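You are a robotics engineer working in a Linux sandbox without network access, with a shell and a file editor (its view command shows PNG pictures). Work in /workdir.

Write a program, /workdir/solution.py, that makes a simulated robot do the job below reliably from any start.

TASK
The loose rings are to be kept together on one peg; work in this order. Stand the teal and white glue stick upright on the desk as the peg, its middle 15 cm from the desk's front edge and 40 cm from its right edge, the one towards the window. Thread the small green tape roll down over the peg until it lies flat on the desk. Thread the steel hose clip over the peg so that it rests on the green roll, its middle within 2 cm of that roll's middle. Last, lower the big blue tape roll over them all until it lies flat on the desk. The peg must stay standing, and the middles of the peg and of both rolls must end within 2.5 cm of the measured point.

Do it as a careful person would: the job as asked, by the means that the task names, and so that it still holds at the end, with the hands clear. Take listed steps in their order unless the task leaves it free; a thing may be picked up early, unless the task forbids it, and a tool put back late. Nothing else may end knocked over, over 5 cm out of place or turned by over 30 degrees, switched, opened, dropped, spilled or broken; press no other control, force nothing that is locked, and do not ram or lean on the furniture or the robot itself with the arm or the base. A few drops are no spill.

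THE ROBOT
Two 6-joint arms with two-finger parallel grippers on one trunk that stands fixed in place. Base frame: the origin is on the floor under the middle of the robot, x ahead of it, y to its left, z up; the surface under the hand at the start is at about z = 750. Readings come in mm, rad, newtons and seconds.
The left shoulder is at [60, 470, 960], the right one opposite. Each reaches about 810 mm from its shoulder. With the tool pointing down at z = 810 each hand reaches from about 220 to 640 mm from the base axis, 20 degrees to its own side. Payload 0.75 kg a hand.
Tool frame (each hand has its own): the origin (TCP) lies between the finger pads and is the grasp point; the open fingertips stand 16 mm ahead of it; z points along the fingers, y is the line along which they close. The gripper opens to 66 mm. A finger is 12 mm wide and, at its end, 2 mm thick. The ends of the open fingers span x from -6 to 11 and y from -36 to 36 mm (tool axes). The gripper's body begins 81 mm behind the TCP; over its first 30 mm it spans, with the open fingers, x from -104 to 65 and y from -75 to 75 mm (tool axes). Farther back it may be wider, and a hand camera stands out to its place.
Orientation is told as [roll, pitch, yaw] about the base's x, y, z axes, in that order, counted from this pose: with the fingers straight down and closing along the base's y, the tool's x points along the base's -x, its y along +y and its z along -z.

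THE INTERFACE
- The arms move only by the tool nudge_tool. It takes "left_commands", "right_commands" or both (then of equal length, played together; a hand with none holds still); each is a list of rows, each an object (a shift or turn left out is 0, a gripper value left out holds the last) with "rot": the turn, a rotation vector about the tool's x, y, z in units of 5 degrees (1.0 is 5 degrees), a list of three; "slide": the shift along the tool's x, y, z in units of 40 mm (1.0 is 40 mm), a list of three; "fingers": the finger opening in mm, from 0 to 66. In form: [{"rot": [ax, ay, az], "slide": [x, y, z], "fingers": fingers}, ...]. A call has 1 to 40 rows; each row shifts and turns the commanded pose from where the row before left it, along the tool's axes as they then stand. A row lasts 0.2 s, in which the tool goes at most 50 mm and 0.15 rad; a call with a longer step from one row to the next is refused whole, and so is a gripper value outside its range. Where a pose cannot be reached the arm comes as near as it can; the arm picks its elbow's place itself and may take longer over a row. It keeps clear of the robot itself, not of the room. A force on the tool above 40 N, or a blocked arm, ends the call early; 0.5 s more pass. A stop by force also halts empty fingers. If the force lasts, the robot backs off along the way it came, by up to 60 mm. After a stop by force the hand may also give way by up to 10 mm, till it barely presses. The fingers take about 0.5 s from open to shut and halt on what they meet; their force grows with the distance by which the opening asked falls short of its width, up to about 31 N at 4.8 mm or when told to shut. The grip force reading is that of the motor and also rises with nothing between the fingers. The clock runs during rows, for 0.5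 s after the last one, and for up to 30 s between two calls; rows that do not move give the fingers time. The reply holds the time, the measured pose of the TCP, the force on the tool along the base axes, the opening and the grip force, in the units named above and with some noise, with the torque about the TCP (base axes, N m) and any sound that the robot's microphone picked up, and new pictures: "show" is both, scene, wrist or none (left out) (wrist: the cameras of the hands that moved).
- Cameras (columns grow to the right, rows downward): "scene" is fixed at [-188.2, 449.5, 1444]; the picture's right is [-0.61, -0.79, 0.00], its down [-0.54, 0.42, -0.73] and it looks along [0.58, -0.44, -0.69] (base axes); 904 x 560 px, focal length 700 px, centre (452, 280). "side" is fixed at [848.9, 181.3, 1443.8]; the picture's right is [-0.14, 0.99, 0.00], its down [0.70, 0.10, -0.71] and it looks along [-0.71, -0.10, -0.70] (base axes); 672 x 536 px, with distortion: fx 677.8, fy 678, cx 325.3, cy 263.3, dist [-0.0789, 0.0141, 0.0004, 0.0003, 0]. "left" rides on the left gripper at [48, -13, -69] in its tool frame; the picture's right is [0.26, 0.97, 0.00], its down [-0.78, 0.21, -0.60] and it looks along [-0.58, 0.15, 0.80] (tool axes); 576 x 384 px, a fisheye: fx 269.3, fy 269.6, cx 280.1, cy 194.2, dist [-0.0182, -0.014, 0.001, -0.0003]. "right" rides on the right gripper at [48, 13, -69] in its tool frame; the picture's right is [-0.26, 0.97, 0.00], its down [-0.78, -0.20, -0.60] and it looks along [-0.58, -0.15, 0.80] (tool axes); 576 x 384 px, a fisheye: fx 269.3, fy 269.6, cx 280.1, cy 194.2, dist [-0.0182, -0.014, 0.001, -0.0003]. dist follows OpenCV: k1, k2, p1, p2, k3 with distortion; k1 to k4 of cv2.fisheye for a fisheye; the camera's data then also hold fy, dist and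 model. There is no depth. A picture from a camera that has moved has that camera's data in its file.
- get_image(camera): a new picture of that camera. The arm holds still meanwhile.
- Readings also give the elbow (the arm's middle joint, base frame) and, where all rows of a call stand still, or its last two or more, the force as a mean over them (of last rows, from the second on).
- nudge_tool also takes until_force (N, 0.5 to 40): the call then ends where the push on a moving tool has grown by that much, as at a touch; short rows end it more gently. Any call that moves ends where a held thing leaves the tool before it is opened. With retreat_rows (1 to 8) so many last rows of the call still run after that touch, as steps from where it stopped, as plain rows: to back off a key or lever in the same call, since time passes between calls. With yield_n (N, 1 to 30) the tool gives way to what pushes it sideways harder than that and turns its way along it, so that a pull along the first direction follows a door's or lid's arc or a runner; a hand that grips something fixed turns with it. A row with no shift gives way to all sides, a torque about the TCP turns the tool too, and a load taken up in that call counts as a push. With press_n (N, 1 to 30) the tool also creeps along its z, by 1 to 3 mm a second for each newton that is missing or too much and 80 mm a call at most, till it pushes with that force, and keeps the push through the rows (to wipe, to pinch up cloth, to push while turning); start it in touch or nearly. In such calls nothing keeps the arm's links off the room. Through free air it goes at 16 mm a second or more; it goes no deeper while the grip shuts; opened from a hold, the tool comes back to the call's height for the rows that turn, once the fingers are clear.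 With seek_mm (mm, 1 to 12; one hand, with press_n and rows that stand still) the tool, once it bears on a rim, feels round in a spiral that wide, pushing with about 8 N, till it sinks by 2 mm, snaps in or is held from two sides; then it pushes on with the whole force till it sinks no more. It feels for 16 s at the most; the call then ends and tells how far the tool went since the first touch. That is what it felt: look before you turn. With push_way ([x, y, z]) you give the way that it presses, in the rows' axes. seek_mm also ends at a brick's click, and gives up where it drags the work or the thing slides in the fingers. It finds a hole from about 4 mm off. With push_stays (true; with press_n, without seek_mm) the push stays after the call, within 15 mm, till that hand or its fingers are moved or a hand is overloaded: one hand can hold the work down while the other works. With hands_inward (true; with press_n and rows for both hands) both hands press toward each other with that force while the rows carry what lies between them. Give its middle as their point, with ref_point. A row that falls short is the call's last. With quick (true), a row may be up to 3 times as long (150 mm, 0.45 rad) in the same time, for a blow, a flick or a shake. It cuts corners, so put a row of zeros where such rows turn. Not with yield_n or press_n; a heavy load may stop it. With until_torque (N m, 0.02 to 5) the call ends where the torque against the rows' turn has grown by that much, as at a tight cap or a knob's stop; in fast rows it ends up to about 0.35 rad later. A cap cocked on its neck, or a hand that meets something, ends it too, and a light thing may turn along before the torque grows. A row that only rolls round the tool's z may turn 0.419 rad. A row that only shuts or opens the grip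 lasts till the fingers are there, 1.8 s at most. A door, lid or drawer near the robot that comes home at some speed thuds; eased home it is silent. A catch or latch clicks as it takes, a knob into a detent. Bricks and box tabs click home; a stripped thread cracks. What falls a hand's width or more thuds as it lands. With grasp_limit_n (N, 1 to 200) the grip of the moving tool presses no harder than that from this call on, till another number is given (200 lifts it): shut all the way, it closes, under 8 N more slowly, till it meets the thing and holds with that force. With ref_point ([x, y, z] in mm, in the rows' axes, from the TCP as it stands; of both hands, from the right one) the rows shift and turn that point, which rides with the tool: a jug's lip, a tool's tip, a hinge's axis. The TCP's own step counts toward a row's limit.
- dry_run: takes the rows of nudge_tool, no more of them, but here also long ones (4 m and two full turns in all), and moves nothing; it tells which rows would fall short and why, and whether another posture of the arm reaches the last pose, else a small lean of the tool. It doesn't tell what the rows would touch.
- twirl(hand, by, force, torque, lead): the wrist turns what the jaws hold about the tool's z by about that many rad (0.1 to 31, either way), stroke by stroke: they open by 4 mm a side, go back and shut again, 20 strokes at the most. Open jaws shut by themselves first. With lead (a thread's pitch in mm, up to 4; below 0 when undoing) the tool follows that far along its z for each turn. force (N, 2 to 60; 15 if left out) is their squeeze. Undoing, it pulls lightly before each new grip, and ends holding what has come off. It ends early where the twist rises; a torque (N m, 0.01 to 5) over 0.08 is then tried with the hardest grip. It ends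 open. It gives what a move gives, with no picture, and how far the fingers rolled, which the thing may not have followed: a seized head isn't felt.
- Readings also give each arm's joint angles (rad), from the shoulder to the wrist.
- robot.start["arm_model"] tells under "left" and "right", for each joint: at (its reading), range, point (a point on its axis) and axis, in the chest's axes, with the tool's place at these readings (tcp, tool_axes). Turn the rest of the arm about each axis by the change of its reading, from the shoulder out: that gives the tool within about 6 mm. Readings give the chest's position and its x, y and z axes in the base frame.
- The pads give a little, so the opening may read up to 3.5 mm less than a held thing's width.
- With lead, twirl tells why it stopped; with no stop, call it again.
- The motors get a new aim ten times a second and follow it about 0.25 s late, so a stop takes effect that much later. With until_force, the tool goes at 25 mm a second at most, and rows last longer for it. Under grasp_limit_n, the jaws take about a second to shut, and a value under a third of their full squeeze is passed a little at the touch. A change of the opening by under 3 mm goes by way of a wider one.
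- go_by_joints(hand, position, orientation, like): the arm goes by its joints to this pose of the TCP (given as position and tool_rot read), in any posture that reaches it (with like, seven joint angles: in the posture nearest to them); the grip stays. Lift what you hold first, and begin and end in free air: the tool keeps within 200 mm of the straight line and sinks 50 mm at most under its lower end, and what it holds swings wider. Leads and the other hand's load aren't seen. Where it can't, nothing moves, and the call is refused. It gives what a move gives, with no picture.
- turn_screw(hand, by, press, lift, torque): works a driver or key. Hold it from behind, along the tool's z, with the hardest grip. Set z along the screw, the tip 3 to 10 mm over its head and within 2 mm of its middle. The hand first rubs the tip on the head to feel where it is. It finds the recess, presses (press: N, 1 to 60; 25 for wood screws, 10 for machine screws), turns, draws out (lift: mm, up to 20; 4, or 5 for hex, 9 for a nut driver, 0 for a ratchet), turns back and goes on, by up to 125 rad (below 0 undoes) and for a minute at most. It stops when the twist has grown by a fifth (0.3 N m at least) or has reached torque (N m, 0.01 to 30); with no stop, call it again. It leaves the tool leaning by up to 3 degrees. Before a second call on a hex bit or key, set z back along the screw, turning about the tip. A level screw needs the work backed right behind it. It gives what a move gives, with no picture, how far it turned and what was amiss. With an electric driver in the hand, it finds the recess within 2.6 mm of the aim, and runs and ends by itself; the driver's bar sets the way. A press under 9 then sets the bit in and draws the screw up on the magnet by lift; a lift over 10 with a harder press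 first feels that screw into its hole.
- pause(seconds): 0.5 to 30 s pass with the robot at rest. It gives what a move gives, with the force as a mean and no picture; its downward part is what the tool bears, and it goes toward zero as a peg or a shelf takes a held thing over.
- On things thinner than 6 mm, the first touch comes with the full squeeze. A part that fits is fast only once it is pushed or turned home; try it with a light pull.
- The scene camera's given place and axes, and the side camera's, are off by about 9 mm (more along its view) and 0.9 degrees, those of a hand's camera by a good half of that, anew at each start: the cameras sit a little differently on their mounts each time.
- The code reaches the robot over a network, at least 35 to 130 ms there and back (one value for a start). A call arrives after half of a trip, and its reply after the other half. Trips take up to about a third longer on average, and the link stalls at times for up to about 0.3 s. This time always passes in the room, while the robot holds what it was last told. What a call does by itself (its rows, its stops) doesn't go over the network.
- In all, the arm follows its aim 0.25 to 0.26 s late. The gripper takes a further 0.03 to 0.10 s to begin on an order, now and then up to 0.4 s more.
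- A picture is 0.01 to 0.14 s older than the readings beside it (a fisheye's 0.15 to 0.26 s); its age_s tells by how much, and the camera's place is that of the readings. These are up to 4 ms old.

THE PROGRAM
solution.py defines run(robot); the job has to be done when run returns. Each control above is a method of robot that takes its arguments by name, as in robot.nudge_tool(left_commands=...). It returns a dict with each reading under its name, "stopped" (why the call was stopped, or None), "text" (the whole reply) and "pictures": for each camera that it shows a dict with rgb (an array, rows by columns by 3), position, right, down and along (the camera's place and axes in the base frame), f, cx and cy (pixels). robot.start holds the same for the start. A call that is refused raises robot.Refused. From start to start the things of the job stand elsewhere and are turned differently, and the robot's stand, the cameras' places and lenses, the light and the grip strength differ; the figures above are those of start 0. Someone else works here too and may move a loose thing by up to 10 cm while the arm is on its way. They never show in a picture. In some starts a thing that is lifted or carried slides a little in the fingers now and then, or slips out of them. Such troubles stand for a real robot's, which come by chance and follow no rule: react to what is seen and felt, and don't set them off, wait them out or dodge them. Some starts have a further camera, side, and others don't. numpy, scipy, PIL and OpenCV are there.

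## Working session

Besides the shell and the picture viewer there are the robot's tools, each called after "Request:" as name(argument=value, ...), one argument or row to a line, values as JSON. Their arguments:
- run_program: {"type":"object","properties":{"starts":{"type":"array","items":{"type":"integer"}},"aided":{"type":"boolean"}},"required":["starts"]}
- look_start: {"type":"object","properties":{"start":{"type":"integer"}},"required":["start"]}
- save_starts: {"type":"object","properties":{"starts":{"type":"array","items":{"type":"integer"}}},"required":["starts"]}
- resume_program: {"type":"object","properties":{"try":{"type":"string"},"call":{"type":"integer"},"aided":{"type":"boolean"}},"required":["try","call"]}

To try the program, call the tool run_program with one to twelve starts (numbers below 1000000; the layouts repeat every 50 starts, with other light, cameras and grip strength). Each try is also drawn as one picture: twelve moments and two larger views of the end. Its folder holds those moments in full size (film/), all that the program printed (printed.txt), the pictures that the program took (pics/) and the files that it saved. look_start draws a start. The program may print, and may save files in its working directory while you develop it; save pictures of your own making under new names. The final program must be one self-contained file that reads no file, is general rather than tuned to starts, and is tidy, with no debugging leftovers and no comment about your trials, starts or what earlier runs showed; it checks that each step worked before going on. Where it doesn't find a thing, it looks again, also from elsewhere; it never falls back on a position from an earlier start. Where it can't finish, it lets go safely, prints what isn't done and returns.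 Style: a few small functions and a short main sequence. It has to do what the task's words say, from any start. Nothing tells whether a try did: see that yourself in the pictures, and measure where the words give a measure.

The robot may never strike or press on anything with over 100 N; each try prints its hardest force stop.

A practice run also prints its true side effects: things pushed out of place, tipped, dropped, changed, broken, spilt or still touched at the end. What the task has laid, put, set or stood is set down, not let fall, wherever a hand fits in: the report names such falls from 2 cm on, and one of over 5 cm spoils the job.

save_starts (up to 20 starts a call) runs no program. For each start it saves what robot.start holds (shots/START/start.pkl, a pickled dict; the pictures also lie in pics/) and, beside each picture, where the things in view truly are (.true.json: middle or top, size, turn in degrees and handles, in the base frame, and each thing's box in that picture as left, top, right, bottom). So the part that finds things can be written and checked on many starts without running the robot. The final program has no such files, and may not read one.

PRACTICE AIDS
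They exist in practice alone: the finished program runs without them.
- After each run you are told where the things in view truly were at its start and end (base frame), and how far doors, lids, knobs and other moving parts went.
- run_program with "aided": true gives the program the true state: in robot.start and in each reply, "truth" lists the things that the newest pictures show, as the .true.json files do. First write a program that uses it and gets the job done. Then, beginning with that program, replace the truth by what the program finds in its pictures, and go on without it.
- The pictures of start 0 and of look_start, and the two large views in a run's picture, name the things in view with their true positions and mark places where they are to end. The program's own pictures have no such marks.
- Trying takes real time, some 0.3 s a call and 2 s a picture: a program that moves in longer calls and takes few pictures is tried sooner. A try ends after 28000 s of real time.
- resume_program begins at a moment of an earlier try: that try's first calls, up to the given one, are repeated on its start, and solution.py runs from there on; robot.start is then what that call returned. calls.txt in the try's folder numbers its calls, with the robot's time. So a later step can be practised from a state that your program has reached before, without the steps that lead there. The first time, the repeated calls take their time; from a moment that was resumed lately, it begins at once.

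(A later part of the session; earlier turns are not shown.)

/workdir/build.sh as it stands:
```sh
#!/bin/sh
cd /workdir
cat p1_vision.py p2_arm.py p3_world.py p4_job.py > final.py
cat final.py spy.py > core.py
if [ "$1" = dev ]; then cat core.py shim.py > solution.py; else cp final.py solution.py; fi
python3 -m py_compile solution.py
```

```bash
cd /workdir && d=$(ls -d runs/* | tail -1); wc $d/out.txt; head -150 $d/out.txt | cut -c1-170
```

```text
  448  6175 31358 runs/011_start1/out.txt
    glide left [300. 380. 980.] yaw -20 lean 0 err [-1.8  1.5  1.5] t=4
    glide right [ 350. -330.  920.] yaw -70 lean 0 err [-0.9 -0.4 -0.5] t=8
look 1 right [ 349.1 -330.4  919.5] ['desk']
    best finger 0.85 [ 5.   0.3 -0.7] 8788 0.5s
    fit finger vis 1.00 match 0.97 shift [-0.5  0.4 -0.1] [-0.   0.   0.4]
    best desk   0.50 [ 269.1 -513.8  750. ] 1443 0.1s
    fit desk   vis 0.53 match 1.00 shift [-14.8 -17.    4.9] [-1.3  1.7  1.9]
    seen desk err[10.2 -0.8  0. ] | offsets [-0.2 -0.1 -0.2  0.5 -1.7  1.2]
    glide right [ 340. -400.  920.] yaw -50 lean 0 err [-0.6 -0.2  1. ] t=11
look 2 right [ 339.4 -400.2  921. ] ['desk']
    fit desk   vis 0.53 match 1.00 shift [0.9 2.4 2. ] [ 0.  -0.1  0. ]
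    seen desk err[11.3  1.7  0. ] | offsets [-0.2  0.2 -0.1  0.6 -2.1  1.2]
    glide right [ 330. -300.  900.] yaw 45 lean 0 err [ 2.2  1.9 -1.1] t=17
look 3 right [ 332.2 -298.1  898.9] ['blue ', 'green', 'glue ', 'hose ']
    best blue t 0.07 [ 541.7 -282.8  750. ] 20827 0.1s
    best green  0.15 [ 289.7 -204.8  750. ] 20827 1.2s
    best glue s 0.45 [ 537.7 -234.8  750. ] 20827 0.3s
    fit glue s vis 1.00 match 0.46 shift [9.8 1.  0.5] [-0.1 -0.2  0.1]
    best hose c 0.39 [ 485.7 -294.8  750. ] 20827 0.7s
    fit hose c vis 0.75 match 0.97 shift [-0.6 -0.1  1.9] [ 0.2 -0.  -0. ]
    seen hose  err[10.3  2.5  0. ] | offsets [-0.1  0.3  0.1  0.5 -2.3  1.4]
    glide right [ 330. -130.  900.] yaw 50 lean 0 err [ 1.2 -3.2 -2.7] t=23
look 4 right [ 331.2 -133.2  897.3] ['blue ', 'green', 'glue ']
    fit hose c vis 1.00 match 0.96 shift [-0.6  1.3 -0.4] [-0.   0.1 -0.3]
    best green  0.82 [288.9 -84.5 750. ] 19425 0.9s
    fit green  vis 0.95 match 0.97 shift [-0.3  0.6  0.3] [-0.2 -0.1  0.6]
    best glue s 0.72 [437.  -34.7 750. ] 19245 0.3s
    fit glue s vis 1.00 match 0.91 shift [0.8 0.2 1.4] [ 0.  -0.2 -0. ]
    seen hose  err[ 9.7  2.5 -0. ]; green err[ 6.1 -1.6  0. ]; glue  err[5.6 1.4 0. ] | offsets [-0.3  0.2  0.3  0.5 -2.2  1.1]
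    glide right [ 300. -380.  980.] yaw 20 lean 0 err [-3.   0.3  1.7] t=29
    glide left [320. 330. 900.] yaw -10 lean 0 err [ 1.1 -2.3 -2.1] t=31
look 5 left [321.1 327.7 897.9] ['blue ']
    best finger 0.84 [-0.2  5.5 -2.4] 8788 0.4s
    fit finger vis 1.00 match 1.00 shift [-0.2  0.7  0.7] [ 0.3  0.  -0.3]
    seen  | offsets [0. 0. 0. 0. 0. 0.]
    glide left [330. 220. 900.] yaw -45 lean 0 err [-0.5 -0.1 -0.2] t=35
look 6 left [329.5 219.9 899.8] ['blue ']
    best blue t 0.68 [437.9  98.8 750. ] 21185 0.1s
    fit blue t vis 1.00 match 0.98 shift [-1.5  1.1  1.6] [-0.1 -0.2  0. ]
    seen blue  err[-0.6  2.5  0. ] | offsets [-0.   0.1  0.1  0.1  0.1  0. ]
== pick right glue stick [438.4 -33.7 832.7] yaw 50 lean 15 call 14
    glide left [300. 380. 980.] yaw -20 lean 0 err [-2.6  0.9 -0.4] t=39
    glide right [438.4 -33.7 900. ] yaw 50 lean 15 err [-0.2 -0.8 -7.4] t=43
    fingers 66 -> 66.4
look 7 right [438.5 -34.1 891.6] ['glue ']
    fit glue s vis 1.00 match 0.82 shift [ 2.3 -2.8 -1.2] [-0.1 -0.6  0.9]
    fit blue t vis 0.74 match 0.97 shift [ 4.5 -2.9 -1.8] [-0.1 -0.2  0.3]
    seen glue  err[1.6 2.5 0. ]; blue  err[ 0.5  1.4 -0. ] | offsets [ 0.3 -0.2  0.7  0.6 -2.2  2. ]
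    glide right [434.4 -32.5 902.7] yaw 50 lean 15 err [-0.1 -0.9 -7.8] t=46
    glide right [434.4 -32.5 902.7] yaw 50 lean 15 err [ 0.  -0.   1.3] t=47
look 8 right [434.4 -32.5 904. ] ['glue ']
    fit glue s vis 1.00 match 0.81 shift [-0.2  0.5  0.5] [ 0.1 -0.4  0. ]
    fit blue t vis 0.77 match 1.00 shift [-0.1  1.2 -1.2] [-0.  -0.1  0.9]
    seen glue  err[1.2 2.2 0. ]; blue  err[ 0.1  1.2 -0. ] | offsets [ 0.2 -0.2  0.7  0.7 -2.1  2. ]
    glide right [434.  -32.8 872.7] yaw 50 lean 15 err [-0.6 -1.3  5.1] t=50
    glide right [434.  -32.8 872.7] yaw 50 lean 15 err [-0.3  1.3 -0.2] t=51
look 9 right [433.7 -31.4 872.5] ['glue ']
    fit glue s vis 1.00 match 0.88 shift [ 0.4 -0.8 -0. ] [ 0.1 -0.3 -0.1]
    fit blue t vis 0.58 match 1.00 shift [ 0.4  0.2 -0.6] [ 0.  -0.1  0.4]
    seen glue  err[1.1 2.  0.1]; blue  err[ 0.   1.  -0.1] | offsets [ 0.3 -0.2  0.6  0.8 -2.1  2. ]
    glide right [433.9 -33.  854.8] yaw 50 lean 15 err [0.7 0.6 0.2] t=53
look 10 right [434.6 -32.5 854.9] ['glue ']
    fit glue s vis 1.00 match 0.92 shift [-0.8 -0.   0.3] [ 0.2 -0.3  0.1]
    fit blue t vis 0.53 match 1.00 shift [-0.3  0.4 -0.2] [-0.  -0.1  0.5]
    seen glue  err[0.8 1.8 0.1]; blue  err[-0.2  0.9 -0.1] | offsets [ 0.2 -0.2  0.6  0.8 -2.   2. ]
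    glide right [433.6 -33.3 832.8] yaw 50 lean 15 err [ 0.  -0.9 -0.6] t=56
look 11 right [433.6 -34.1 832.1] ['glue ']
    fit glue s vis 1.00 match 0.86 shift [-0.5 -0.4  0.3] [ 0.1 -0.2 -0. ]
    fit blue t vis 0.43 match 0.98 shift [-0.2  0.1 -0.3] [-0.  -0.1  0.4]
    seen glue  err[0.6 1.6 0.1]; blue  err[-0.4  0.7 -0.1] | offsets [ 0.2 -0.2  0.5  0.9 -2.   2. ]
    fingers 0 -> 23.4
look 12 right [434.2 -34.3 832.1] []
    fit glue s vis 0.76 match 0.89 shift [ 0.7 -0.5  0.9] [0.4 0.1 0. ]
    fit blue t vis 0.17 match 1.00 shift [ 1.1  0.6 -0.1] [0. 0. 0.]
    seen glue  err[1.4 2.3 1. ] | offsets [ 0.2 -0.2  0.5  0.9 -2.   2. ]
    glide right [434.4 -34.2 900. ] yaw 50 lean 15 err [-1.8 -0.1 -4.9] t=61
== place right glue stick [ 409.  -116.8  832.6] yaw 50 lean 15 call 31
look 13 right [432.6 -34.3 895.1] []
    fit glue s vis 0.76 match 0.91 shift [ 0.  -0.1  0. ] [-0. -0.  0.]
    fit blue t vis 0.52 match 0.94 shift [0.5 0.8 0. ] [ 0.  -0.1  0.3]
    seen glue  err[0.2 2.3 1. ]; blue  err[-0.3  0.8 -0.1] | offsets [ 0.2 -0.2  0.6  0.9 -1.9  2. ]
    glide right [ 409.  -116.8  900. ] yaw 50 lean 15 err [0.7 0.2 2.4] t=64
look 14 right [ 409.7 -116.5  902.4] []
    fit glue s vis 0.76 match 0.93 shift [-0. -0. -0.] [-0.  0.  0.]
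    fit hose c vis 0.25 match 1.00 shift [-0.9 -0.1 -0.7] [-0.1  0.1  0. ]
    fit blue t vis 0.12 match 1.00 shift [ 0.5 -0.3 -0.7] [ 0.   0.  -0.1]
    seen glue  err[-0.   1.8  0.6] | offsets [ 0.2 -0.2  0.6  0.9 -1.9  2. ]
    glide right [ 404.2 -113.3  891.1] yaw 50 lean 15 err [-0.   1.2  3.9] t=66
    glide right [ 404.2 -113.3  891.1] yaw 50 lean 15 err [-1.2 -0.   0.1] t=67
look 15 right [ 403.1 -113.3  891.2] []
    fit glue s vis 0.76 match 0.88 shift [ 0.1 -0.  -0. ] [-0. -0.  0.]
    fit hose c vis 0.19 match 1.00 shift [-0.5  0.4 -0.5] [-0.  0.  0.]
    seen glue  err[0.5 1.  0.7] | offsets [ 0.2 -0.2  0.6  0.9 -1.9  2. ]
    glide right [ 404.2 -113.3  869.1] yaw 50 lean 15 err [ 0.8 -1.4  0.5] t=69
    glide right [ 404.2 -113.3  869.1] yaw 50 lean 15 err [1.5 1.8 0.7] t=70
    glide right [ 404.2 -113.3  869.1] yaw 50 lean 15 err [-1.8 -2.  -4. ] t=71
    glide right [ 404.2 -113.3  869.1] yaw 50 lean 15 err [0.8 1.1 0.7] t=72
look 16 right [ 405.1 -112.2  869.8] []
    fit glue s vis 0.76 match 0.89 shift [ 0.1  0.  -0.2] [-0.  0. -0.]
    seen glue  err[ 0.3  1.2 -0.5] | offsets [ 0.2 -0.2  0.6  0.9 -1.9  2. ]
    glide right [ 404.1 -113.4  855.4] yaw 50 lean 15 err [-0.2 -1.6  0.8] t=74
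    glide right [ 404.1 -113.4  855.4] yaw 50 lean 15 err [0.1 1.  0.9] t=75
look 17 right [ 404.2 -112.5  856.3] []
    fit glue s vis 0.76 match 0.93 shift [-0.  -0.   0.1] [ 0. -0.  0.]
    seen glue  err[0.3 0.7 0.1] | offsets [ 0.2 -0.2  0.6  0.9 -1.9  2. ]
    glide right [ 404.2 -113.4  841.3] yaw 50 lean 15 err [ 1.  -1.2 -0.1] t=77
    glide right [ 404.2 -113.4  841.3] yaw 50 lean 15 err [-1.1  0.9 -0.6] t=78
    glide right [ 404.2 -113.4  841.3] yaw 50 lean 15 err [ 0.1 -0.3 -0.6] t=79
look 18 right [ 404.3 -113.7  840.7] []
    fit glue s vis 0.76 match 0.88 shift [0. 0. 0.] [0.1 0.  0. ]
    seen glue  err[1.3 0.3 1.4] | offsets [ 0.2 -0.2  0.6  0.9 -1.9  2. ]
    glide right [ 404.1 -113.3  828.5] yaw 50 lean 15 err [0.8 2.1 3.1] t=82
    fingers 55 -> 55.3
look 19 right [ 404.  -111.5  830. ] []
    fit glue s vis 1.00 match 0.85 shift [-0.8 -0.3  0.7] [ 0.  -0.2  0.2]
    fit blue t vis 0.14 match 1.00 shift [ 0.2 -1.3 -1.1] [-0.1  0.2 -0.1]
    seen glue  err[ 0.9 -0.1 -0.2] | offsets [ 0.2 -0.   0.4  0.9 -1.8  2. ]
    glide right [ 404.  -111.9  900. ] yaw 50 lean 15 err [-0.3  0.6 -1.7] t=86
look 20 right [ 403.7 -111.3  898.3] []
    fit glue s vis 1.00 match 0.85 shift [0.6 1.4 1. ] [ 0.2 -0.2 -0. ]
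    fit hose c vis 0.17 match 1.00 shift [-1.4 -0.5 -0.3] [-0.   0.1  0. ]
    fit blue t vis 0.15 match 1.00 shift [-0.6 -1.4 -1.3] [-0.1  0.1  0.1]
    seen glue  err[ 0.9 -0.1 -0.2] | offsets [ 0.1  0.   0.4  0.8 -1.7  2. ]
== pick right green tape roll [284.3 -80.7 773.6] yaw 50 lean 10 call 54
    glide right [284.3 -80.7 900. ] yaw 50 lean 10 err [ 0.2 -2.4 -0.5] t=90
    fingers 66 -> 65.9
look 21 right [282.2 -83.5 899. ] ['green']
    fit glue s vis 0.32 match 0.96 shift [-0.5 -0.7 -0.8] [-0.2  0.1 -0.1]
    fit green  vis 1.00 match 0.95 shift [-1.2 -2.  -0.7] [-0.3  0.   0.8]
    seen green err[ 0.4 -0.2  0. ] | offsets [ 0.1  0.   0.3  0.9 -1.8  2. ]
    glide right [283.8 -81.5 843.6] yaw 50 lean 10 err [3.4 0.2 2. ] t=94
    glide right [283.8 -81.5 843.6] yaw 50 lean 10 err [ 0.8  0.8 -0.1] t=95
look 22 right [284.6 -80.7 843.4] ['green']
    fit green  vis 1.00 match 0.86 shift [-0.1 -1.2 -0.3] [-0.  -0.   0.7]
    fit blue t vis 1.00 match 0.99 shift [ 0.3 -1.1 -0.9] [-0.  -0.2  0.1]
    seen green err[ 0.5 -0.   0.1]; blue  err[ 0.1  0.3 -0.1] | offsets [ 0.2 -0.   0.3  0.8 -1.8  1.9]
    glide right [283.9 -81.3 813.6] yaw 50 lean 10 err [ 0.3 -1.   0.7] t=97
look 23 right [284.2 -82.3 814.3] ['green']
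    fit green  vis 1.00 match 0.78 shift [ 0.7 -0.9  0.6] [ 0.1 -0.1  0.5]
    fit blue t vis 1.00 match 0.97 shift [ 0.7 -0.1  0.1] [ 0.1 -0.3  0.1]
    seen green err[ 0.7 -0.1  0.1]; blue  err[ 0.3  0.3 -0.2] | offsets [ 0.3  0.   0.2  0.8 -1.8  1.9]
    glide right [284.1 -81.4 795.6] yaw 50 lean 10 err [-0.1  1.8  0.3] t=100
    glide right [284.1 -81.4 795.6] yaw 50 lean 10 err [-0.3 -0.8 -1.6] t=101
look 24 right [283.9 -82.2 794. ] ['green']
    fit green  vis 1.00 match 0.75 shift [-0.2 -0.3 -0.2] [ 0.1 -0.1  0.6]
    fit blue t vis 1.00 match 0.94 shift [ 0.2  0.5 -0.2] [ 0.1 -0.4  0.3]
    seen green err[ 0.7 -0.2  0.1]; blue  err[ 0.3  0.3 -0.2] | offsets [ 0.3  0.   0.1  0.9 -1.7  1.9]
    glide right [284.1 -81.5 773.6] yaw 50 lean 10 err [-0.7 -1.2  1.2] t=103
    glide right [284.1 -81.5 773.6] yaw 50 lean 10 err [1.6 2.4 1.3] t=104
    glide right [284.1 -81.5 773.6] yaw 50 lean 10 err [-1.  -1.  -1.4] t=105
```

```bash
cd /workdir && wc -l p*.py spy.py shim.py build.sh && cat p1_vision.py
```

```text
  339 p1_vision.py
  153 p2_arm.py
  117 p3_world.py
  195 p4_job.py
   46 spy.py
   33 shim.py
    6 build.sh
  889 total
"""Stand the glue stick at the measured point and thread the three rings over it.

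Things are found by fitting their outlines to the pictures of the hand cameras. Every sighting
also refines the arms' joint offsets, so that hands and things share one true frame.
Lengths are in mm and angles in rad; yaws and tilts of the tool are in degrees.
"""
from collections import namedtuple

import cv2
import numpy as np
from scipy.spatial.transform import Rotation

DESK_Z = 750.0
GOAL_FROM_CORNER = np.array([150.0, 400.0, 0.0])
FREE_DEPTH = 262.0          # the desk's free strip; equipment stands behind it
EQUIPMENT_HEIGHT = 80.0
UP = np.array([0.0, 0.0, 1.0])

# Colour mixes that are higher inside an outline than outside it (ANY: a change of any kind).
GREEN, BLUE, RED = np.array([[-.55, 1, -.45], [.45, -1, .55], [1, 0, 0]])
DESK, DARK, ANY = np.array([[-.8, 0, 1], [0, 0, -1], [0, 0, 0]])

# One finger in the tool's axes, y counted from its pad: the tip's outline and the whole wedge.
FINGER_TIP = np.array([[14.4, 12.4, -10], [9.3, .4, 16], [-.6, 0, 14.8], [-9.5, 2.4, -10]])
FINGER_WEDGE = np.array([[-1, 0, 16], [9.5, 0, 16], [9.5, 2, 16], [-1, 2, 16],
                         [-16, 0, -45], [27, 0, -45], [27, 22, -45], [-16, 22, -45],
                         [-19, 0, -81], [25, 0, -81], [25, 25, -81], [-19, 25, -81]], float)


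class Trouble(Exception):
    """A step did not go as planned."""


# ---------------------------------------------------------------- geometry

def unit(v):
    return v / (np.linalg.norm(v, axis=-1, keepdims=True) + 1e-12)


def turn(vector):
    return Rotation.from_rotvec(vector).as_matrix()


def rotvec(matrix):
    return Rotation.from_matrix(matrix).as_rotvec()


def apart(a, b):
    """Distance along the desk."""
    return np.linalg.norm((a - b)[..., :2], axis=-1)


def lattice(*ranges):
    return np.stack(np.meshgrid(*ranges), -1).reshape(-1, len(ranges)).astype(float)


def pose(place, axes=np.eye(3)):
    matrix = np.eye(4)
    matrix[:3, :3], matrix[:3, 3] = axes, place
    return matrix


def carried(frame, points):
    """Points given in a frame, in the axes that the frame is given in."""
    return points @ frame[:3, :3].T + frame[:3, 3]


def within(frame, points):
    """The reverse of carried."""
    return (points - frame[:3, 3]) @ frame[:3, :3]


def shifted(frame, change):
    """A frame moved by change[:3] and turned about its own origin by change[3:], if given."""
    axes = turn(change[3:]) @ frame[:3, :3] if len(change) > 3 else frame[:3, :3]
    return pose(frame[:3, 3] + change[:3], axes)


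def difference(to, start):
    """The change that shifted needs to make one frame of the other."""
    return np.r_[to[:3, 3] - start[:3, 3], rotvec(to[:3, :3] @ start[:3, :3].T)]


def twists(points, axes, place):
    """How a frame at a place shifts and turns for each rad about each of some axes."""
    return np.vstack([np.cross(axes, place - points).T, axes.T])


# ---------------------------------------------------------------- things

# How a thing is held: the finger openings on it, before and after, the height of the pinch over the
# thing's foot and its distance from the axis, and the leans of the tool, best first.
Hold = namedtuple("Hold", "width before after height radius leans")


class Shape:
    """Something with an outline to fit; thin ones show as a bright line instead of an edge."""
    patches, thin, tolerance = (), False, 2.5
    frame = None

    @property
    def foot(self):
        return self.frame[:3, 3]


class Desk(Shape):
    """The desk's top. Its frame lies in the front right corner, with x to the back."""
    name, tolerance = "desk", 10

    def outline(self, eye):
        front, right = np.arange(10, 700, 10.0)[:, None], np.arange(10, 300, 6.0)[:, None]
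        points = np.vstack([front * [0, 1, 0], right * [1, 0, 0]])
        ahead = np.vstack([(front + .1) * [0, 1, 0], (right - .1) * [1, 0, 0]])
        return points, ahead, np.tile(DESK, (len(points), 1))


class Fingers(Shape):
    """The two fingertips at an opening, in the tool's frame."""

    def __init__(self, opening):
        self.tip = FINGER_TIP + [0, opening / 2, 0]

    def outline(self, eye):
        lines = [(np.linspace(a, b, count + 4)[2:-2] * [1, side, 1], side * unit(a - b) * [1, side, 1])
                 for a, b, count in zip(self.tip, self.tip[1:], (24, 10, 24)) for side in (1, -1)]
        points = np.vstack([line for line, _ in lines])
        return points, np.vstack([line + way / 10 for line, way in lines]), np.tile(DARK, (len(points), 1))


class Thing(Shape):
    """A round thing. Its frame lies in the middle of its foot, with z along its axis.

    contours: (kind, radius, heights, number of points, colour mix);
    patches: (radius, height, colour mix, least value of that mix per unit of brightness).
    """

    yaws = range(0, 360, 10)

    def __init__(self, name, radius, hole, height, hold, contours, patches=()):
        self.name, self.radius, self.hole, self.height = name, radius, hole, height
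        self.hold, self.contours, self.patches = hold, contours, patches

    @property
    def upright(self):
        return self.frame[2, 2] > 0.9

    def outline(self, eye):
        """Contour points in the thing's frame, points just ahead of them, and their mixes."""
        eye = eye[..., None, :]
        bearing = np.arctan2(eye[..., 1], eye[..., 0])
        lines, mixes = [], []
        for kind, radius, heights, count, mix in self.contours:
            t = (np.arange(count) + .5) / count + np.reshape([0, 1e-3], (2,) + (1,) * bearing.ndim)
            graze = np.arccos(radius / np.maximum(np.hypot(eye[..., 0], eye[..., 1]), radius))
            near, far = graze * (1 - 2 * t), -graze - 2 * (np.pi - graze) * t
            above = eye[..., 2] > heights[0]
            angle = {"top": np.where(above, far, -near), "bottom": np.where(above, near, -far),
                     "band": near, "circle": -2 * np.pi * t,
                     "sides": np.where(t < .5, -graze, graze)}[kind] + bearing
            z = heights[0] + (heights[-1] - heights[0]) * (1 - abs(1 - 2 * t)) + 0 * angle
            lines.append(np.stack([radius * np.cos(angle), radius * np.sin(angle), z], -1))
            mixes.append(np.tile(mix, (count, 1)))
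        return *np.concatenate(lines, -2), np.vstack(mixes)

    def hides(self, points, eye):
        """Which points this thing hides from the eye."""
        way = points[:, None] + unit(eye - points)[:, None] * np.arange(3, 170, 2.5)[:, None]
        local = within(self.frame, way)
        radius = np.hypot(local[..., 0], local[..., 1])
        return ((radius > self.hole - 1) & (radius < self.radius + 1)
                & (abs(local[..., 2] - self.height / 2) < self.height / 2 + 1)).any(1)

    def clearance(self, points):
        local = within(self.frame, points)
        return np.maximum(np.hypot(local[..., 0], local[..., 1]) - self.radius,
                          abs(local[..., 2] - self.height / 2) - self.height / 2).min(-1)


class Clip(Thing):
    """The hose clip. Its frame's x points at the screw housing, which the fingers must miss."""
    thin, yaws = True, [yaw + side for yaw in range(-30, 31, 10) for side in (0, 180)]

    def __init__(self):
        super().__init__("hose clip", 21.2, 20, 11, Hold(42, 62, 56, 10, 0, (15, 5, 25, -5)),
                         [("circle", 20.6, [10], 48, RED)])

    def clearance(self, points):
        return np.minimum(super().clearance(points), super().clearance(points - 8 * self.frame[:3, 0]))

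    def find_housing(self, view, others):
        angles = np.radians(np.arange(0, 360, 5))
        points = self.foot + np.c_[25 * np.cos(angles), 25 * np.sin(angles), 0 * angles + 10]
        pixels = view.project(points)
        red = view.sample(pixels)[:, 0] * view.shows(pixels)
        for other in others:
            red[other.hides(points, view.eye)] = 0
        smooth = sum(np.roll(red, k) for k in range(-4, 5)) / 9
        if smooth.max() > np.median(red) + 40:
            self.frame = pose(self.foot, turn(UP * angles[smooth.argmax()]))


def tape_roll(name, radius, core, hole, height, hold, mix, tint):
    contours = [("bottom", radius, [0], 24, mix), ("top", radius, [height], 24, mix),
                ("sides", radius, [2, height - 2], 6, mix), ("circle", core, [height], 36, RED),
                ("band", hole, [height], 12, -RED)]
    return Thing(name, radius, hole, height, hold, contours, [((radius + core) / 2, height, mix, tint)])


def green_roll():
    return tape_roll("green tape roll", 30.5, 20.6, 16.7, 18.75, Hold(61, 66, 66, 13, 0, (20, 10, 30, 0)), GREEN, .2)


def blue_roll():
    return tape_roll("blue tape roll", 56, 41.5, 37.5, 24.9, Hold(18.5, 40, 25, 21, 46.8, (25, 20, 30, 15)), BLUE, .03)


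def glue_stick():
    contours = [("bottom", 12.6, [0], 8, ANY), ("sides", 12.45, [3, 56], 28, ANY),
                ("sides", 12.1, [60, 90], 16, ANY), ("band", 12.1, [57.8], 12, -RED),
                ("top", 11.65, [94.5], 10, ANY)]
    patches = [(5, 78, [-1, 1, 0], .15), (5, 78, [0, 1, -1], -.26), (5, 25, [1, 0, -1], -.4)]
    return Thing("glue stick", 12.5, 0, 97, Hold(24.2, 66, 55, 72, 0, (15, 25, 5, 35)), contours, patches)


# ---------------------------------------------------------------- pictures

class View:
    """A picture of a hand's fisheye camera, with the camera's frame."""

    def __init__(self, picture, frame):
        self.rgb, self.frame = picture["rgb"].astype(np.float32), frame
        self.focus = np.array([picture["f"], picture["fy"]])
        self.centre = np.array([picture["cx"], picture["cy"]]) - .5
        self.lens = np.r_[picture["dist"][::-1], 1]
        self.clear = np.zeros(self.rgb.shape[:2], np.float32)
        cv2.circle(self.clear, tuple(int(c) for c in self.centre), int(self.focus[0]), 1, -1)
        self.clear[[0, 1, 2, -3, -2, -1]] = 0

    @property
    def eye(self):
        return self.frame[:3, 3]

    def project(self, points):
        local = within(self.frame, points)
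        angle = np.arctan2(np.linalg.norm(local[..., :2], axis=-1, keepdims=True), local[..., 2:])
        angle = np.minimum(angle, 1.5)
        return unit(local[..., :2]) * angle * np.polyval(self.lens, angle ** 2) * self.focus + self.centre

    def sample(self, pixels, image=None):
        image = self.rgb if image is None else image
        flat = np.resize(pixels.astype(np.float32), (pixels.size // 2048 + 1, 1024, 2))
        values = cv2.remap(image, flat, None, cv2.INTER_LINEAR, borderMode=cv2.BORDER_REPLICATE)
        return values.reshape(-1, *image.shape[2:])[:pixels.size // 2].reshape(pixels.shape[:-1] + image.shape[2:])

    def shows(self, pixels):
        return self.sample(pixels, self.clear) > .99

    def blank(self, corners):
        """Leave out of account what a convex body covers."""
        edges = np.linspace(corners[:, None], corners[None], 8).reshape(-1, 3)
        cv2.fillConvexPoly(self.clear, cv2.convexHull(self.project(edges).astype(np.int32)), 0)

    def across(self, points, ahead):
        """The pixels of a contour and its outward normals there."""
        pixels = self.project(points)
        return pixels, unit((self.project(ahead) - pixels)[..., ::-1] * [1, -1])

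    def contrast(self, pixels, normals, mixes, thin, gap=1.0):
        """How strongly the picture shows an edge, or a thin bright line, at these pixels."""
        if thin:
            change = self.sample(pixels) - (self.sample(pixels - 2.5 * normals)
                                            + self.sample(pixels + 2.5 * normals)) / 2
        else:
            change = self.sample(pixels - gap * normals) - self.sample(pixels + gap * normals)
        return np.where(mixes.any(-1), (change * mixes).sum(-1), np.linalg.norm(change, axis=-1) * .7)

    def edges(self, pixels, normals, mixes, thin, reach):
        """The offset and the weight of the best edge within reach of each pixel."""
        offsets = np.arange(-reach - .5, reach + .6, .5)
        along = pixels[:, None] + normals[:, None] * offsets[:, None]
        strength = self.contrast(along, normals[:, None], mixes[:, None], thin)
        best = (strength * np.exp(-.5 * (offsets / (reach + 1)) ** 2))[:, 1:-1].argmax(1) + 1
        before, peak, after = (strength[np.arange(len(best)), best + k] for k in (-1, 0, 1))
        fine = np.clip((before - after) / np.minimum(before - 2 * peak + after, -1e-6), -1, 1) / 4
        return offsets[best] + fine, np.minimum(peak / 20, 1) * (peak > 5) * (peak > np.maximum(before, after) - 1)


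def fit_outline(view, thing, frame, spread, others=()):
    """Fit a thing's frame to the picture, near a guess that is known to within a covariance.

    Gives the frame, its covariance, the share of the contour that is in view, and the share of
    that which lies on an edge.
    """
    root, amounts = np.linalg.cholesky(spread), np.zeros(6)
    for reach in np.geomspace(2.5 * thing.tolerance, 2, 5).round():
        now = shifted(frame, root @ amounts)
        local, ahead, mixes = thing.outline(within(now, view.eye))
        pixels, normals = view.across(carried(now, local), carried(now, ahead))
        visible = view.shows(pixels)
        for other in others:
            visible &= ~other.hides(carried(now, local), view.eye)
        offsets, weights = view.edges(pixels, normals, mixes, thing.thin, reach)
        moved = [view.project(carried(shifted(frame, root @ (amounts + e)), local)) for e in np.eye(6) * 1e-3]
        slopes = ((moved - pixels) * normals).sum(-1).T * 1e3
        step = np.zeros(6)
        for scale in np.geomspace(reach, max(reach / 4, .7), 6):
            trust = visible * weights / (1 + ((slopes @ step - offsets) / scale) ** 2) ** 2
            information = slopes.T @ (slopes * trust[:, None]) + np.eye(6)
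            step = np.linalg.solve(information, slopes.T @ (trust * offsets) - amounts)
        amounts += step
    matched = visible & (weights > 0) & (abs(slopes @ step - offsets) < 1)
    covariance = root @ np.linalg.inv(information) @ root.T
    return shifted(frame, root @ amounts), covariance, visible.mean(), matched.sum() / max(visible.sum(), 1)


def colours_agree(view, thing, feet, axes):
    """At which of these places the picture has the thing's colours, where it shows them."""
    agree = np.ones(len(feet), bool)
    circle = np.exp(2j * np.pi * np.arange(8) / 8)
    for radius, height, mix, least in thing.patches:
        spots = np.c_[radius * circle.real, radius * circle.imag, [height] * 8] @ axes.T
        pixels = view.project(feet[:, None] + spots)
        colours, shown = view.sample(pixels), view.shows(pixels)
        agree &= ((colours @ mix > least * colours.mean(-1)) & shown).sum(1) >= .6 * shown.sum(1)
    return agree


def best_place(view, thing, feet, axes):
    """The frame at one of these places whose outline the picture bears out best, and its score."""
    feet = feet[colours_agree(view, thing, feet, axes)]
    scores = [np.zeros(1)]
    for part in np.array_split(feet, len(feet) // 2000 + 1):
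        local, ahead, mixes = thing.outline((view.eye - part) @ axes)
        pixels, normals = view.across(*(part[:, None] + p[..., ::2, :] @ axes.T for p in (local, ahead)))
        shown = view.shows(pixels)
        strength = np.tanh(view.contrast(pixels, normals, mixes[::2], thing.thin, thing.tolerance) / 25)
        scores.append((strength * shown).sum(1) / (shown.sum(1) + 10))
    scores = np.concatenate(scores)
    return (pose(feet[scores.argmax() - 1], axes) if scores.argmax() else None), scores.max()
```

```bash
cd /workdir && cat p2_arm.py p3_world.py
```

```text
# ---------------------------------------------------------------- arms

JOINTS = [0, 1, 3, 4, 5, 6]
SLACK = np.array([6, 34, 18, 7, 9, 7]) * 1e-3       # a joint's aim moves this far before it turns back
NEGLIGIBLE = np.array([1, 2, 2, 3, 3, 6]) * 1e-3
TRAVEL_Z = DESK_Z + 150


def tool_frame(place, yaw, lean=0):
    """The tool pointing down, leaning its fingertips ahead in the direction of its yaw."""
    return pose(place, Rotation.from_euler("ZY", [yaw, 180 - lean], degrees=True).as_matrix())


def gripper_points(opening):
    """Points on the fingers and on the underside of the gripper and its cameras, in the tool's axes."""
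    finger = np.vstack([np.linspace(FINGER_WEDGE[:4], FINGER_WEDGE[4:8], 9),
                        np.linspace(FINGER_WEDGE[4:8], FINGER_WEDGE[8:], 4)]).reshape(-1, 3) + [0, opening / 2, 0]
    return np.vstack([finger, finger * [1, -1, 1], lattice(range(-24, 25, 12), range(-75, 76, 15), [-81]),
                      lattice([38, 50, 62], range(-24, 25, 12), [-58]), lattice(range(-104, -30, 15), [-20, 0, 20], [-100])])


class Hand:
    """An arm with its gripper and camera. Its joints truly stand at angles + offsets."""

    def __init__(self, robot, side):
        self.robot, self.side = robot, side
        model, chest = robot.start["arm_model"][side], np.array(robot.start["chest position"])
        self.zero, self.axes, self.points = (np.array(model[key])[JOINTS] for key in ("at", "axis", "point"))
        self.points += chest
        self.tool = pose(chest + model["tcp"], turn(rotvec(np.transpose(model["tool_axes"]))))
        camera = robot.start["pictures"][side]
        axes = np.transpose([camera[key] for key in ("right", "down", "along")])
        self.mount = np.linalg.solve(self.tool, pose(camera["position"], turn(rotvec(axes))))
        self.offsets, self.calibrated = np.zeros(6), False
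        self.load = self.grip = None
        self.read(robot.start)
        self.aim, self.way = self.angles, np.zeros(6)

    @property
    def frame(self):
        return self.chain(self.angles + self.offsets)[0]

    def chain(self, angles):
        """The tool's frame at these joint angles, with the points and axes of the joints."""
        link, points, axes = np.eye(4), [], []
        spins = turn(unit(self.axes) * (angles - self.zero)[:, None])
        for point, axis, spin in zip(self.points, self.axes, spins):
            points.append(carried(link, point))
            axes.append(link[:3, :3] @ axis)
            link = link @ pose(point - spin @ point, spin)
        return link @ self.tool, np.array(points), np.array(axes)

    def solve(self, target, angles):
        """The joint angles for a frame, from angles near them."""
        for _ in range(12):
            frame, points, axes = self.chain(angles)
            step = np.linalg.solve(twists(points, axes, frame[:3, 3]), difference(target, frame))
            angles = angles + step / max(1, abs(step).max() / .3)
            if abs(step).max() < 1e-4:
                return angles
        raise Trouble(f"the {self.side} arm cannot reach a pose")

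    def strain(self, frame):
        """How awkward a frame is for the arm, there and at the height of travel; infinite if out of reach."""
        strains = []
        for rise in (0, max(TRAVEL_Z - frame[2, 3], 0)):
            arm = carried(frame, within(self.tool, self.points[4])) + UP * rise - self.points[1]
            reach, out = np.linalg.norm(arm), unit(arm * [1, 1, 0])
            if not 230 < reach < 582:
                return np.inf
            droop = np.arccos(reach / 606) - np.arcsin(arm[2] / reach)
            bend = -frame[:3, 2] @ (UP * np.cos(droop) + out * np.sin(droop))
            yaw = np.arccos(np.clip(frame[:3, 1] @ np.cross(UP, out), -1, 1))
            if bend < .3 or yaw > 2.2:
                return np.inf
            strains.append(np.exp((reach - 580) / 20) + np.exp((.3 - bend) / .12) + .25 * yaw ** 2)
        return max(strains)

    def read(self, reply):
        self.angles = np.array(reply[f"{self.side}_joint angles"])[JOINTS]
        self.opening = reply[f"{self.side}_grip_width"]
        return reply

    def play(self, rows):
        reply = self.read(self.robot.nudge_tool(**{f"{self.side}_commands": rows}))
        if reply["stopped"]:
            self.aim, self.way = self.angles, np.zeros(6)
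            raise Trouble(f"the {self.side} arm was stopped: {reply['stopped']}")

    def glide(self, target, pace=20):
        """One straight move at pace mm a row, taking up the slack of each joint that turns back."""
        start, angles, aims, way = self.frame, self.angles, [self.aim], self.way
        change = difference(target, start)
        count = int(max(np.linalg.norm(change[:3]) / pace, np.linalg.norm(change[3:]) / .08)) + 2
        for k in range(1, count + 1):
            step = self.solve(shifted(start, change * k / count), angles + self.offsets) - self.offsets - angles
            reversal = np.where(abs(step) * count > NEGLIGIBLE, np.sign(step) - way, 0)
            aims.append(aims[-1] + step + reversal * SLACK / 2)
            angles, way = angles + step, way + reversal
        frames = [self.chain(aim)[0] for aim in aims]
        steps = [np.linalg.solve(a, b) for a, b in zip(frames, frames[1:])]
        rows = [{"slide": list(step[:3, 3] / 40), "rot": list(np.degrees(rotvec(step[:3, :3])) / 5)} for step in steps]
        self.aim, self.way = aims[-1], way
        for first in range(0, count, 40):
            self.play(rows[first:first + 40])
        return difference(self.frame, target)[:3]

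    def move(self, target, tolerance=1.2):
        """Go slowly to a frame and correct until the readings agree; give up where something is in the way."""
        push = 0
        for _ in range(4):
            error = self.glide(target, 8)
            push += max(error[2] - 1, 0)
            if push > 14:
                raise Trouble(f"something is in the {self.side} hand's way")
            if np.hypot(*error[:2]) < tolerance and abs(error[2]) < 2.5:
                break

    def rise(self):
        for _ in range(3):
            if self.frame[2, 3] < TRAVEL_Z - 6:
                self.glide(shifted(self.frame, UP * (TRAVEL_Z - self.frame[2, 3])), 10)

    def travel(self, target):
        """Go over all things to a frame, or to the place above it."""
        self.rise()
        self.glide(shifted(target, UP * max(TRAVEL_Z - target[2, 3], 0)))

    def fingers(self, opening):
        self.play([{"fingers": opening}])

    def view(self):
        """A new picture, without what the fingers cover. Calibrates the camera's mount on them once."""
        rows = {f"{self.side}_commands": [{"slide": [0, 0, 0]}]}
        view = View(self.read(self.robot.nudge_tool(**rows, show="wrist"))["pictures"][self.side], self.mount)
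        if not self.calibrated:
            self.calibrate(view)
        for side in (1, -1):
            wedge = (FINGER_WEDGE + [0, self.opening / 2, 0]) * [1, side, 1]
            view.blank(wedge[:8])
            view.blank(wedge[4:])
        view.frame = self.frame @ self.mount
        return view

    def calibrate(self, view):
        fingers, across = Fingers(self.opening), np.arange(-16, 16.1, 1.25)
        guess, _ = best_place(view, fingers, lattice(across, across, across[::2]) @ self.mount[:3, :3].T, np.eye(3))
        frame, _, _, matched = fit_outline(view, fingers, guess, np.diag([5, 5, 5, .008, .008, .008]) ** 2)
        if matched > .85:
            self.calibrated, self.mount = True, np.linalg.solve(frame, self.mount)
            view.frame = self.mount


# ---------------------------------------------------------------- what is known

OFFSET_SPREAD = [.02, .02, .02, .05, .05, .05]
SIGHT_RANGE = 340


class World:
    """The desk, the things and the arms' joint offsets, with one covariance for them all."""

    def __init__(self, robot):
        self.hands = self.left, self.right = Hand(robot, "left"), Hand(robot, "right")
        self.things = self.peg, self.green, self.clip, self.blue = glue_stick(), green_roll(), Clip(), blue_roll()
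        self.desk = Desk()
        owners = [*self.hands, self.desk, *self.things]
        self.slots = {owner: slice(6 * k, 6 * k + 6) for k, owner in enumerate(owners)}
        self.covariance = np.zeros((6 * len(owners),) * 2)
        self.looked_at = {hand: hand.angles for hand in self.hands}
        for hand in self.hands:
            self.loosen(hand, OFFSET_SPREAD)

    @property
    def goal(self):
        return carried(self.desk.frame, GOAL_FROM_CORNER)

    def others(self, thing):
        return [other for other in self.things if other is not thing and other.frame is not None]

    def loosen(self, owner, spread):
        self.covariance[self.slots[owner], self.slots[owner]] += np.diag(np.square(spread))

    def put(self, thing, frame, doubt):
        """Forget where a thing was; it is now at a frame, give or take a doubt along the desk."""
        self.covariance[self.slots[thing]] = self.covariance[:, self.slots[thing]] = 0
        self.loosen(thing, [doubt, doubt, .3, .003, .003, .02 if thing is self.desk else .2])
        thing.frame = frame

    def sight(self, hand, view, thing):
        """Fit a thing where it is believed to be and learn from that. None if it is out of view."""
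        _, points, axes = hand.chain(hand.angles + hand.offsets)
        slopes = np.zeros((6, len(self.covariance)))
        slopes[:, self.slots[thing]], slopes[:, self.slots[hand]] = np.eye(6), -twists(points, axes, thing.foot)
        ray = np.r_[thing.foot - view.eye, 0, 0, 0] * .008
        spread = slopes @ self.covariance @ slopes.T + np.diag([.5, .5, .5, .008, .008, .008]) ** 2 + np.outer(ray, ray)
        frame, left, visible, matched = fit_outline(view, thing, thing.frame, spread, self.others(thing))
        if visible < .35:
            return None
        if matched < .6:
            return False
        gain = self.covariance @ slopes.T @ np.linalg.inv(spread)
        change = gain @ difference(frame, thing.frame)
        self.covariance -= gain @ (spread - left) @ gain.T
        for owner, slot in self.slots.items():
            if owner in self.hands:
                owner.offsets = owner.offsets + change[slot]
            elif owner.frame is not None:
                owner.frame = shifted(owner.frame, change[slot])
        view.frame = hand.frame @ hand.mount
        if thing is self.clip and thing.foot[2] < DESK_Z + 5:
            thing.find_housing(view, self.others(thing))
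        return True

    def follow(self, hand, view):
        """See how the held thing now sits in the fingers. False if it cannot be made out."""
        thing = hand.load
        if hand.opening < thing.hold.width - 7:
            hand.load = thing.frame = None
            raise Trouble(f"the {thing.name} slipped out of the fingers")
        thing.frame = hand.frame @ hand.grip
        axes = np.kron(np.eye(2), hand.frame[:3, :3])
        spread = axes @ np.diag([3, 1, 3, .02, .08, .02]) ** 2 @ axes.T
        frame, _, visible, matched = fit_outline(view, thing, thing.frame, spread, self.others(thing))
        if visible < .2 or matched < .6:
            return False
        thing.frame, hand.grip = frame, np.linalg.solve(hand.frame, frame)
        return True

    def places(self, view, thing):
        """Where a thing might stand in a picture."""
        reach = np.arange(-SIGHT_RANGE, SIGHT_RANGE, 8 if thing is self.desk else 2)
        feet = lattice(reach, reach, [DESK_Z]) + view.eye * [1, 1, 0]
        feet = feet[view.shows(view.project(feet)) & (np.linalg.norm(feet - view.eye, axis=1) < SIGHT_RANGE)]
        if thing is self.desk:
            return feet
        depth = within(self.desk.frame, feet)[:, 0]
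        feet = feet[(depth > -10) & (depth < FREE_DEPTH + 20)]
        for other in self.others(thing):
            feet = feet[apart(feet, other.foot) > other.radius + thing.radius - 8]
        return feet

    def search(self, hand, view, thing):
        """Look for a thing anywhere in the picture."""
        frame, score = best_place(view, thing, self.places(view, thing), np.eye(3))
        if score < .2:
            return False
        before = thing.frame, self.covariance.copy()
        self.put(thing, frame, 25)
        if self.sight(hand, view, thing):
            return True
        thing.frame, self.covariance = before
        return False

    def look(self, hand, *wanted):
        """Take a picture and fit the things in it; search it for wanted ones that are not in their places."""
        view, seen = hand.view(), []
        if not hand.calibrated:
            return seen
        self.loosen(hand, .001 + .006 * abs(hand.angles - self.looked_at[hand]))
        self.looked_at[hand] = hand.angles
        if hand.load and self.follow(hand, view):
            seen.append(hand.load)
        for thing in self.others(hand.load) + [self.desk] * (self.desk in wanted and self.desk.frame is not None):
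            self.loosen(thing, [.2, .2, 0, 0, 0, 0])
            if np.linalg.norm(thing.foot - view.eye) < SIGHT_RANGE and self.sight(hand, view, thing):
                seen.append(thing)
        return seen + [thing for thing in wanted if thing not in seen and self.search(hand, view, thing)]
```

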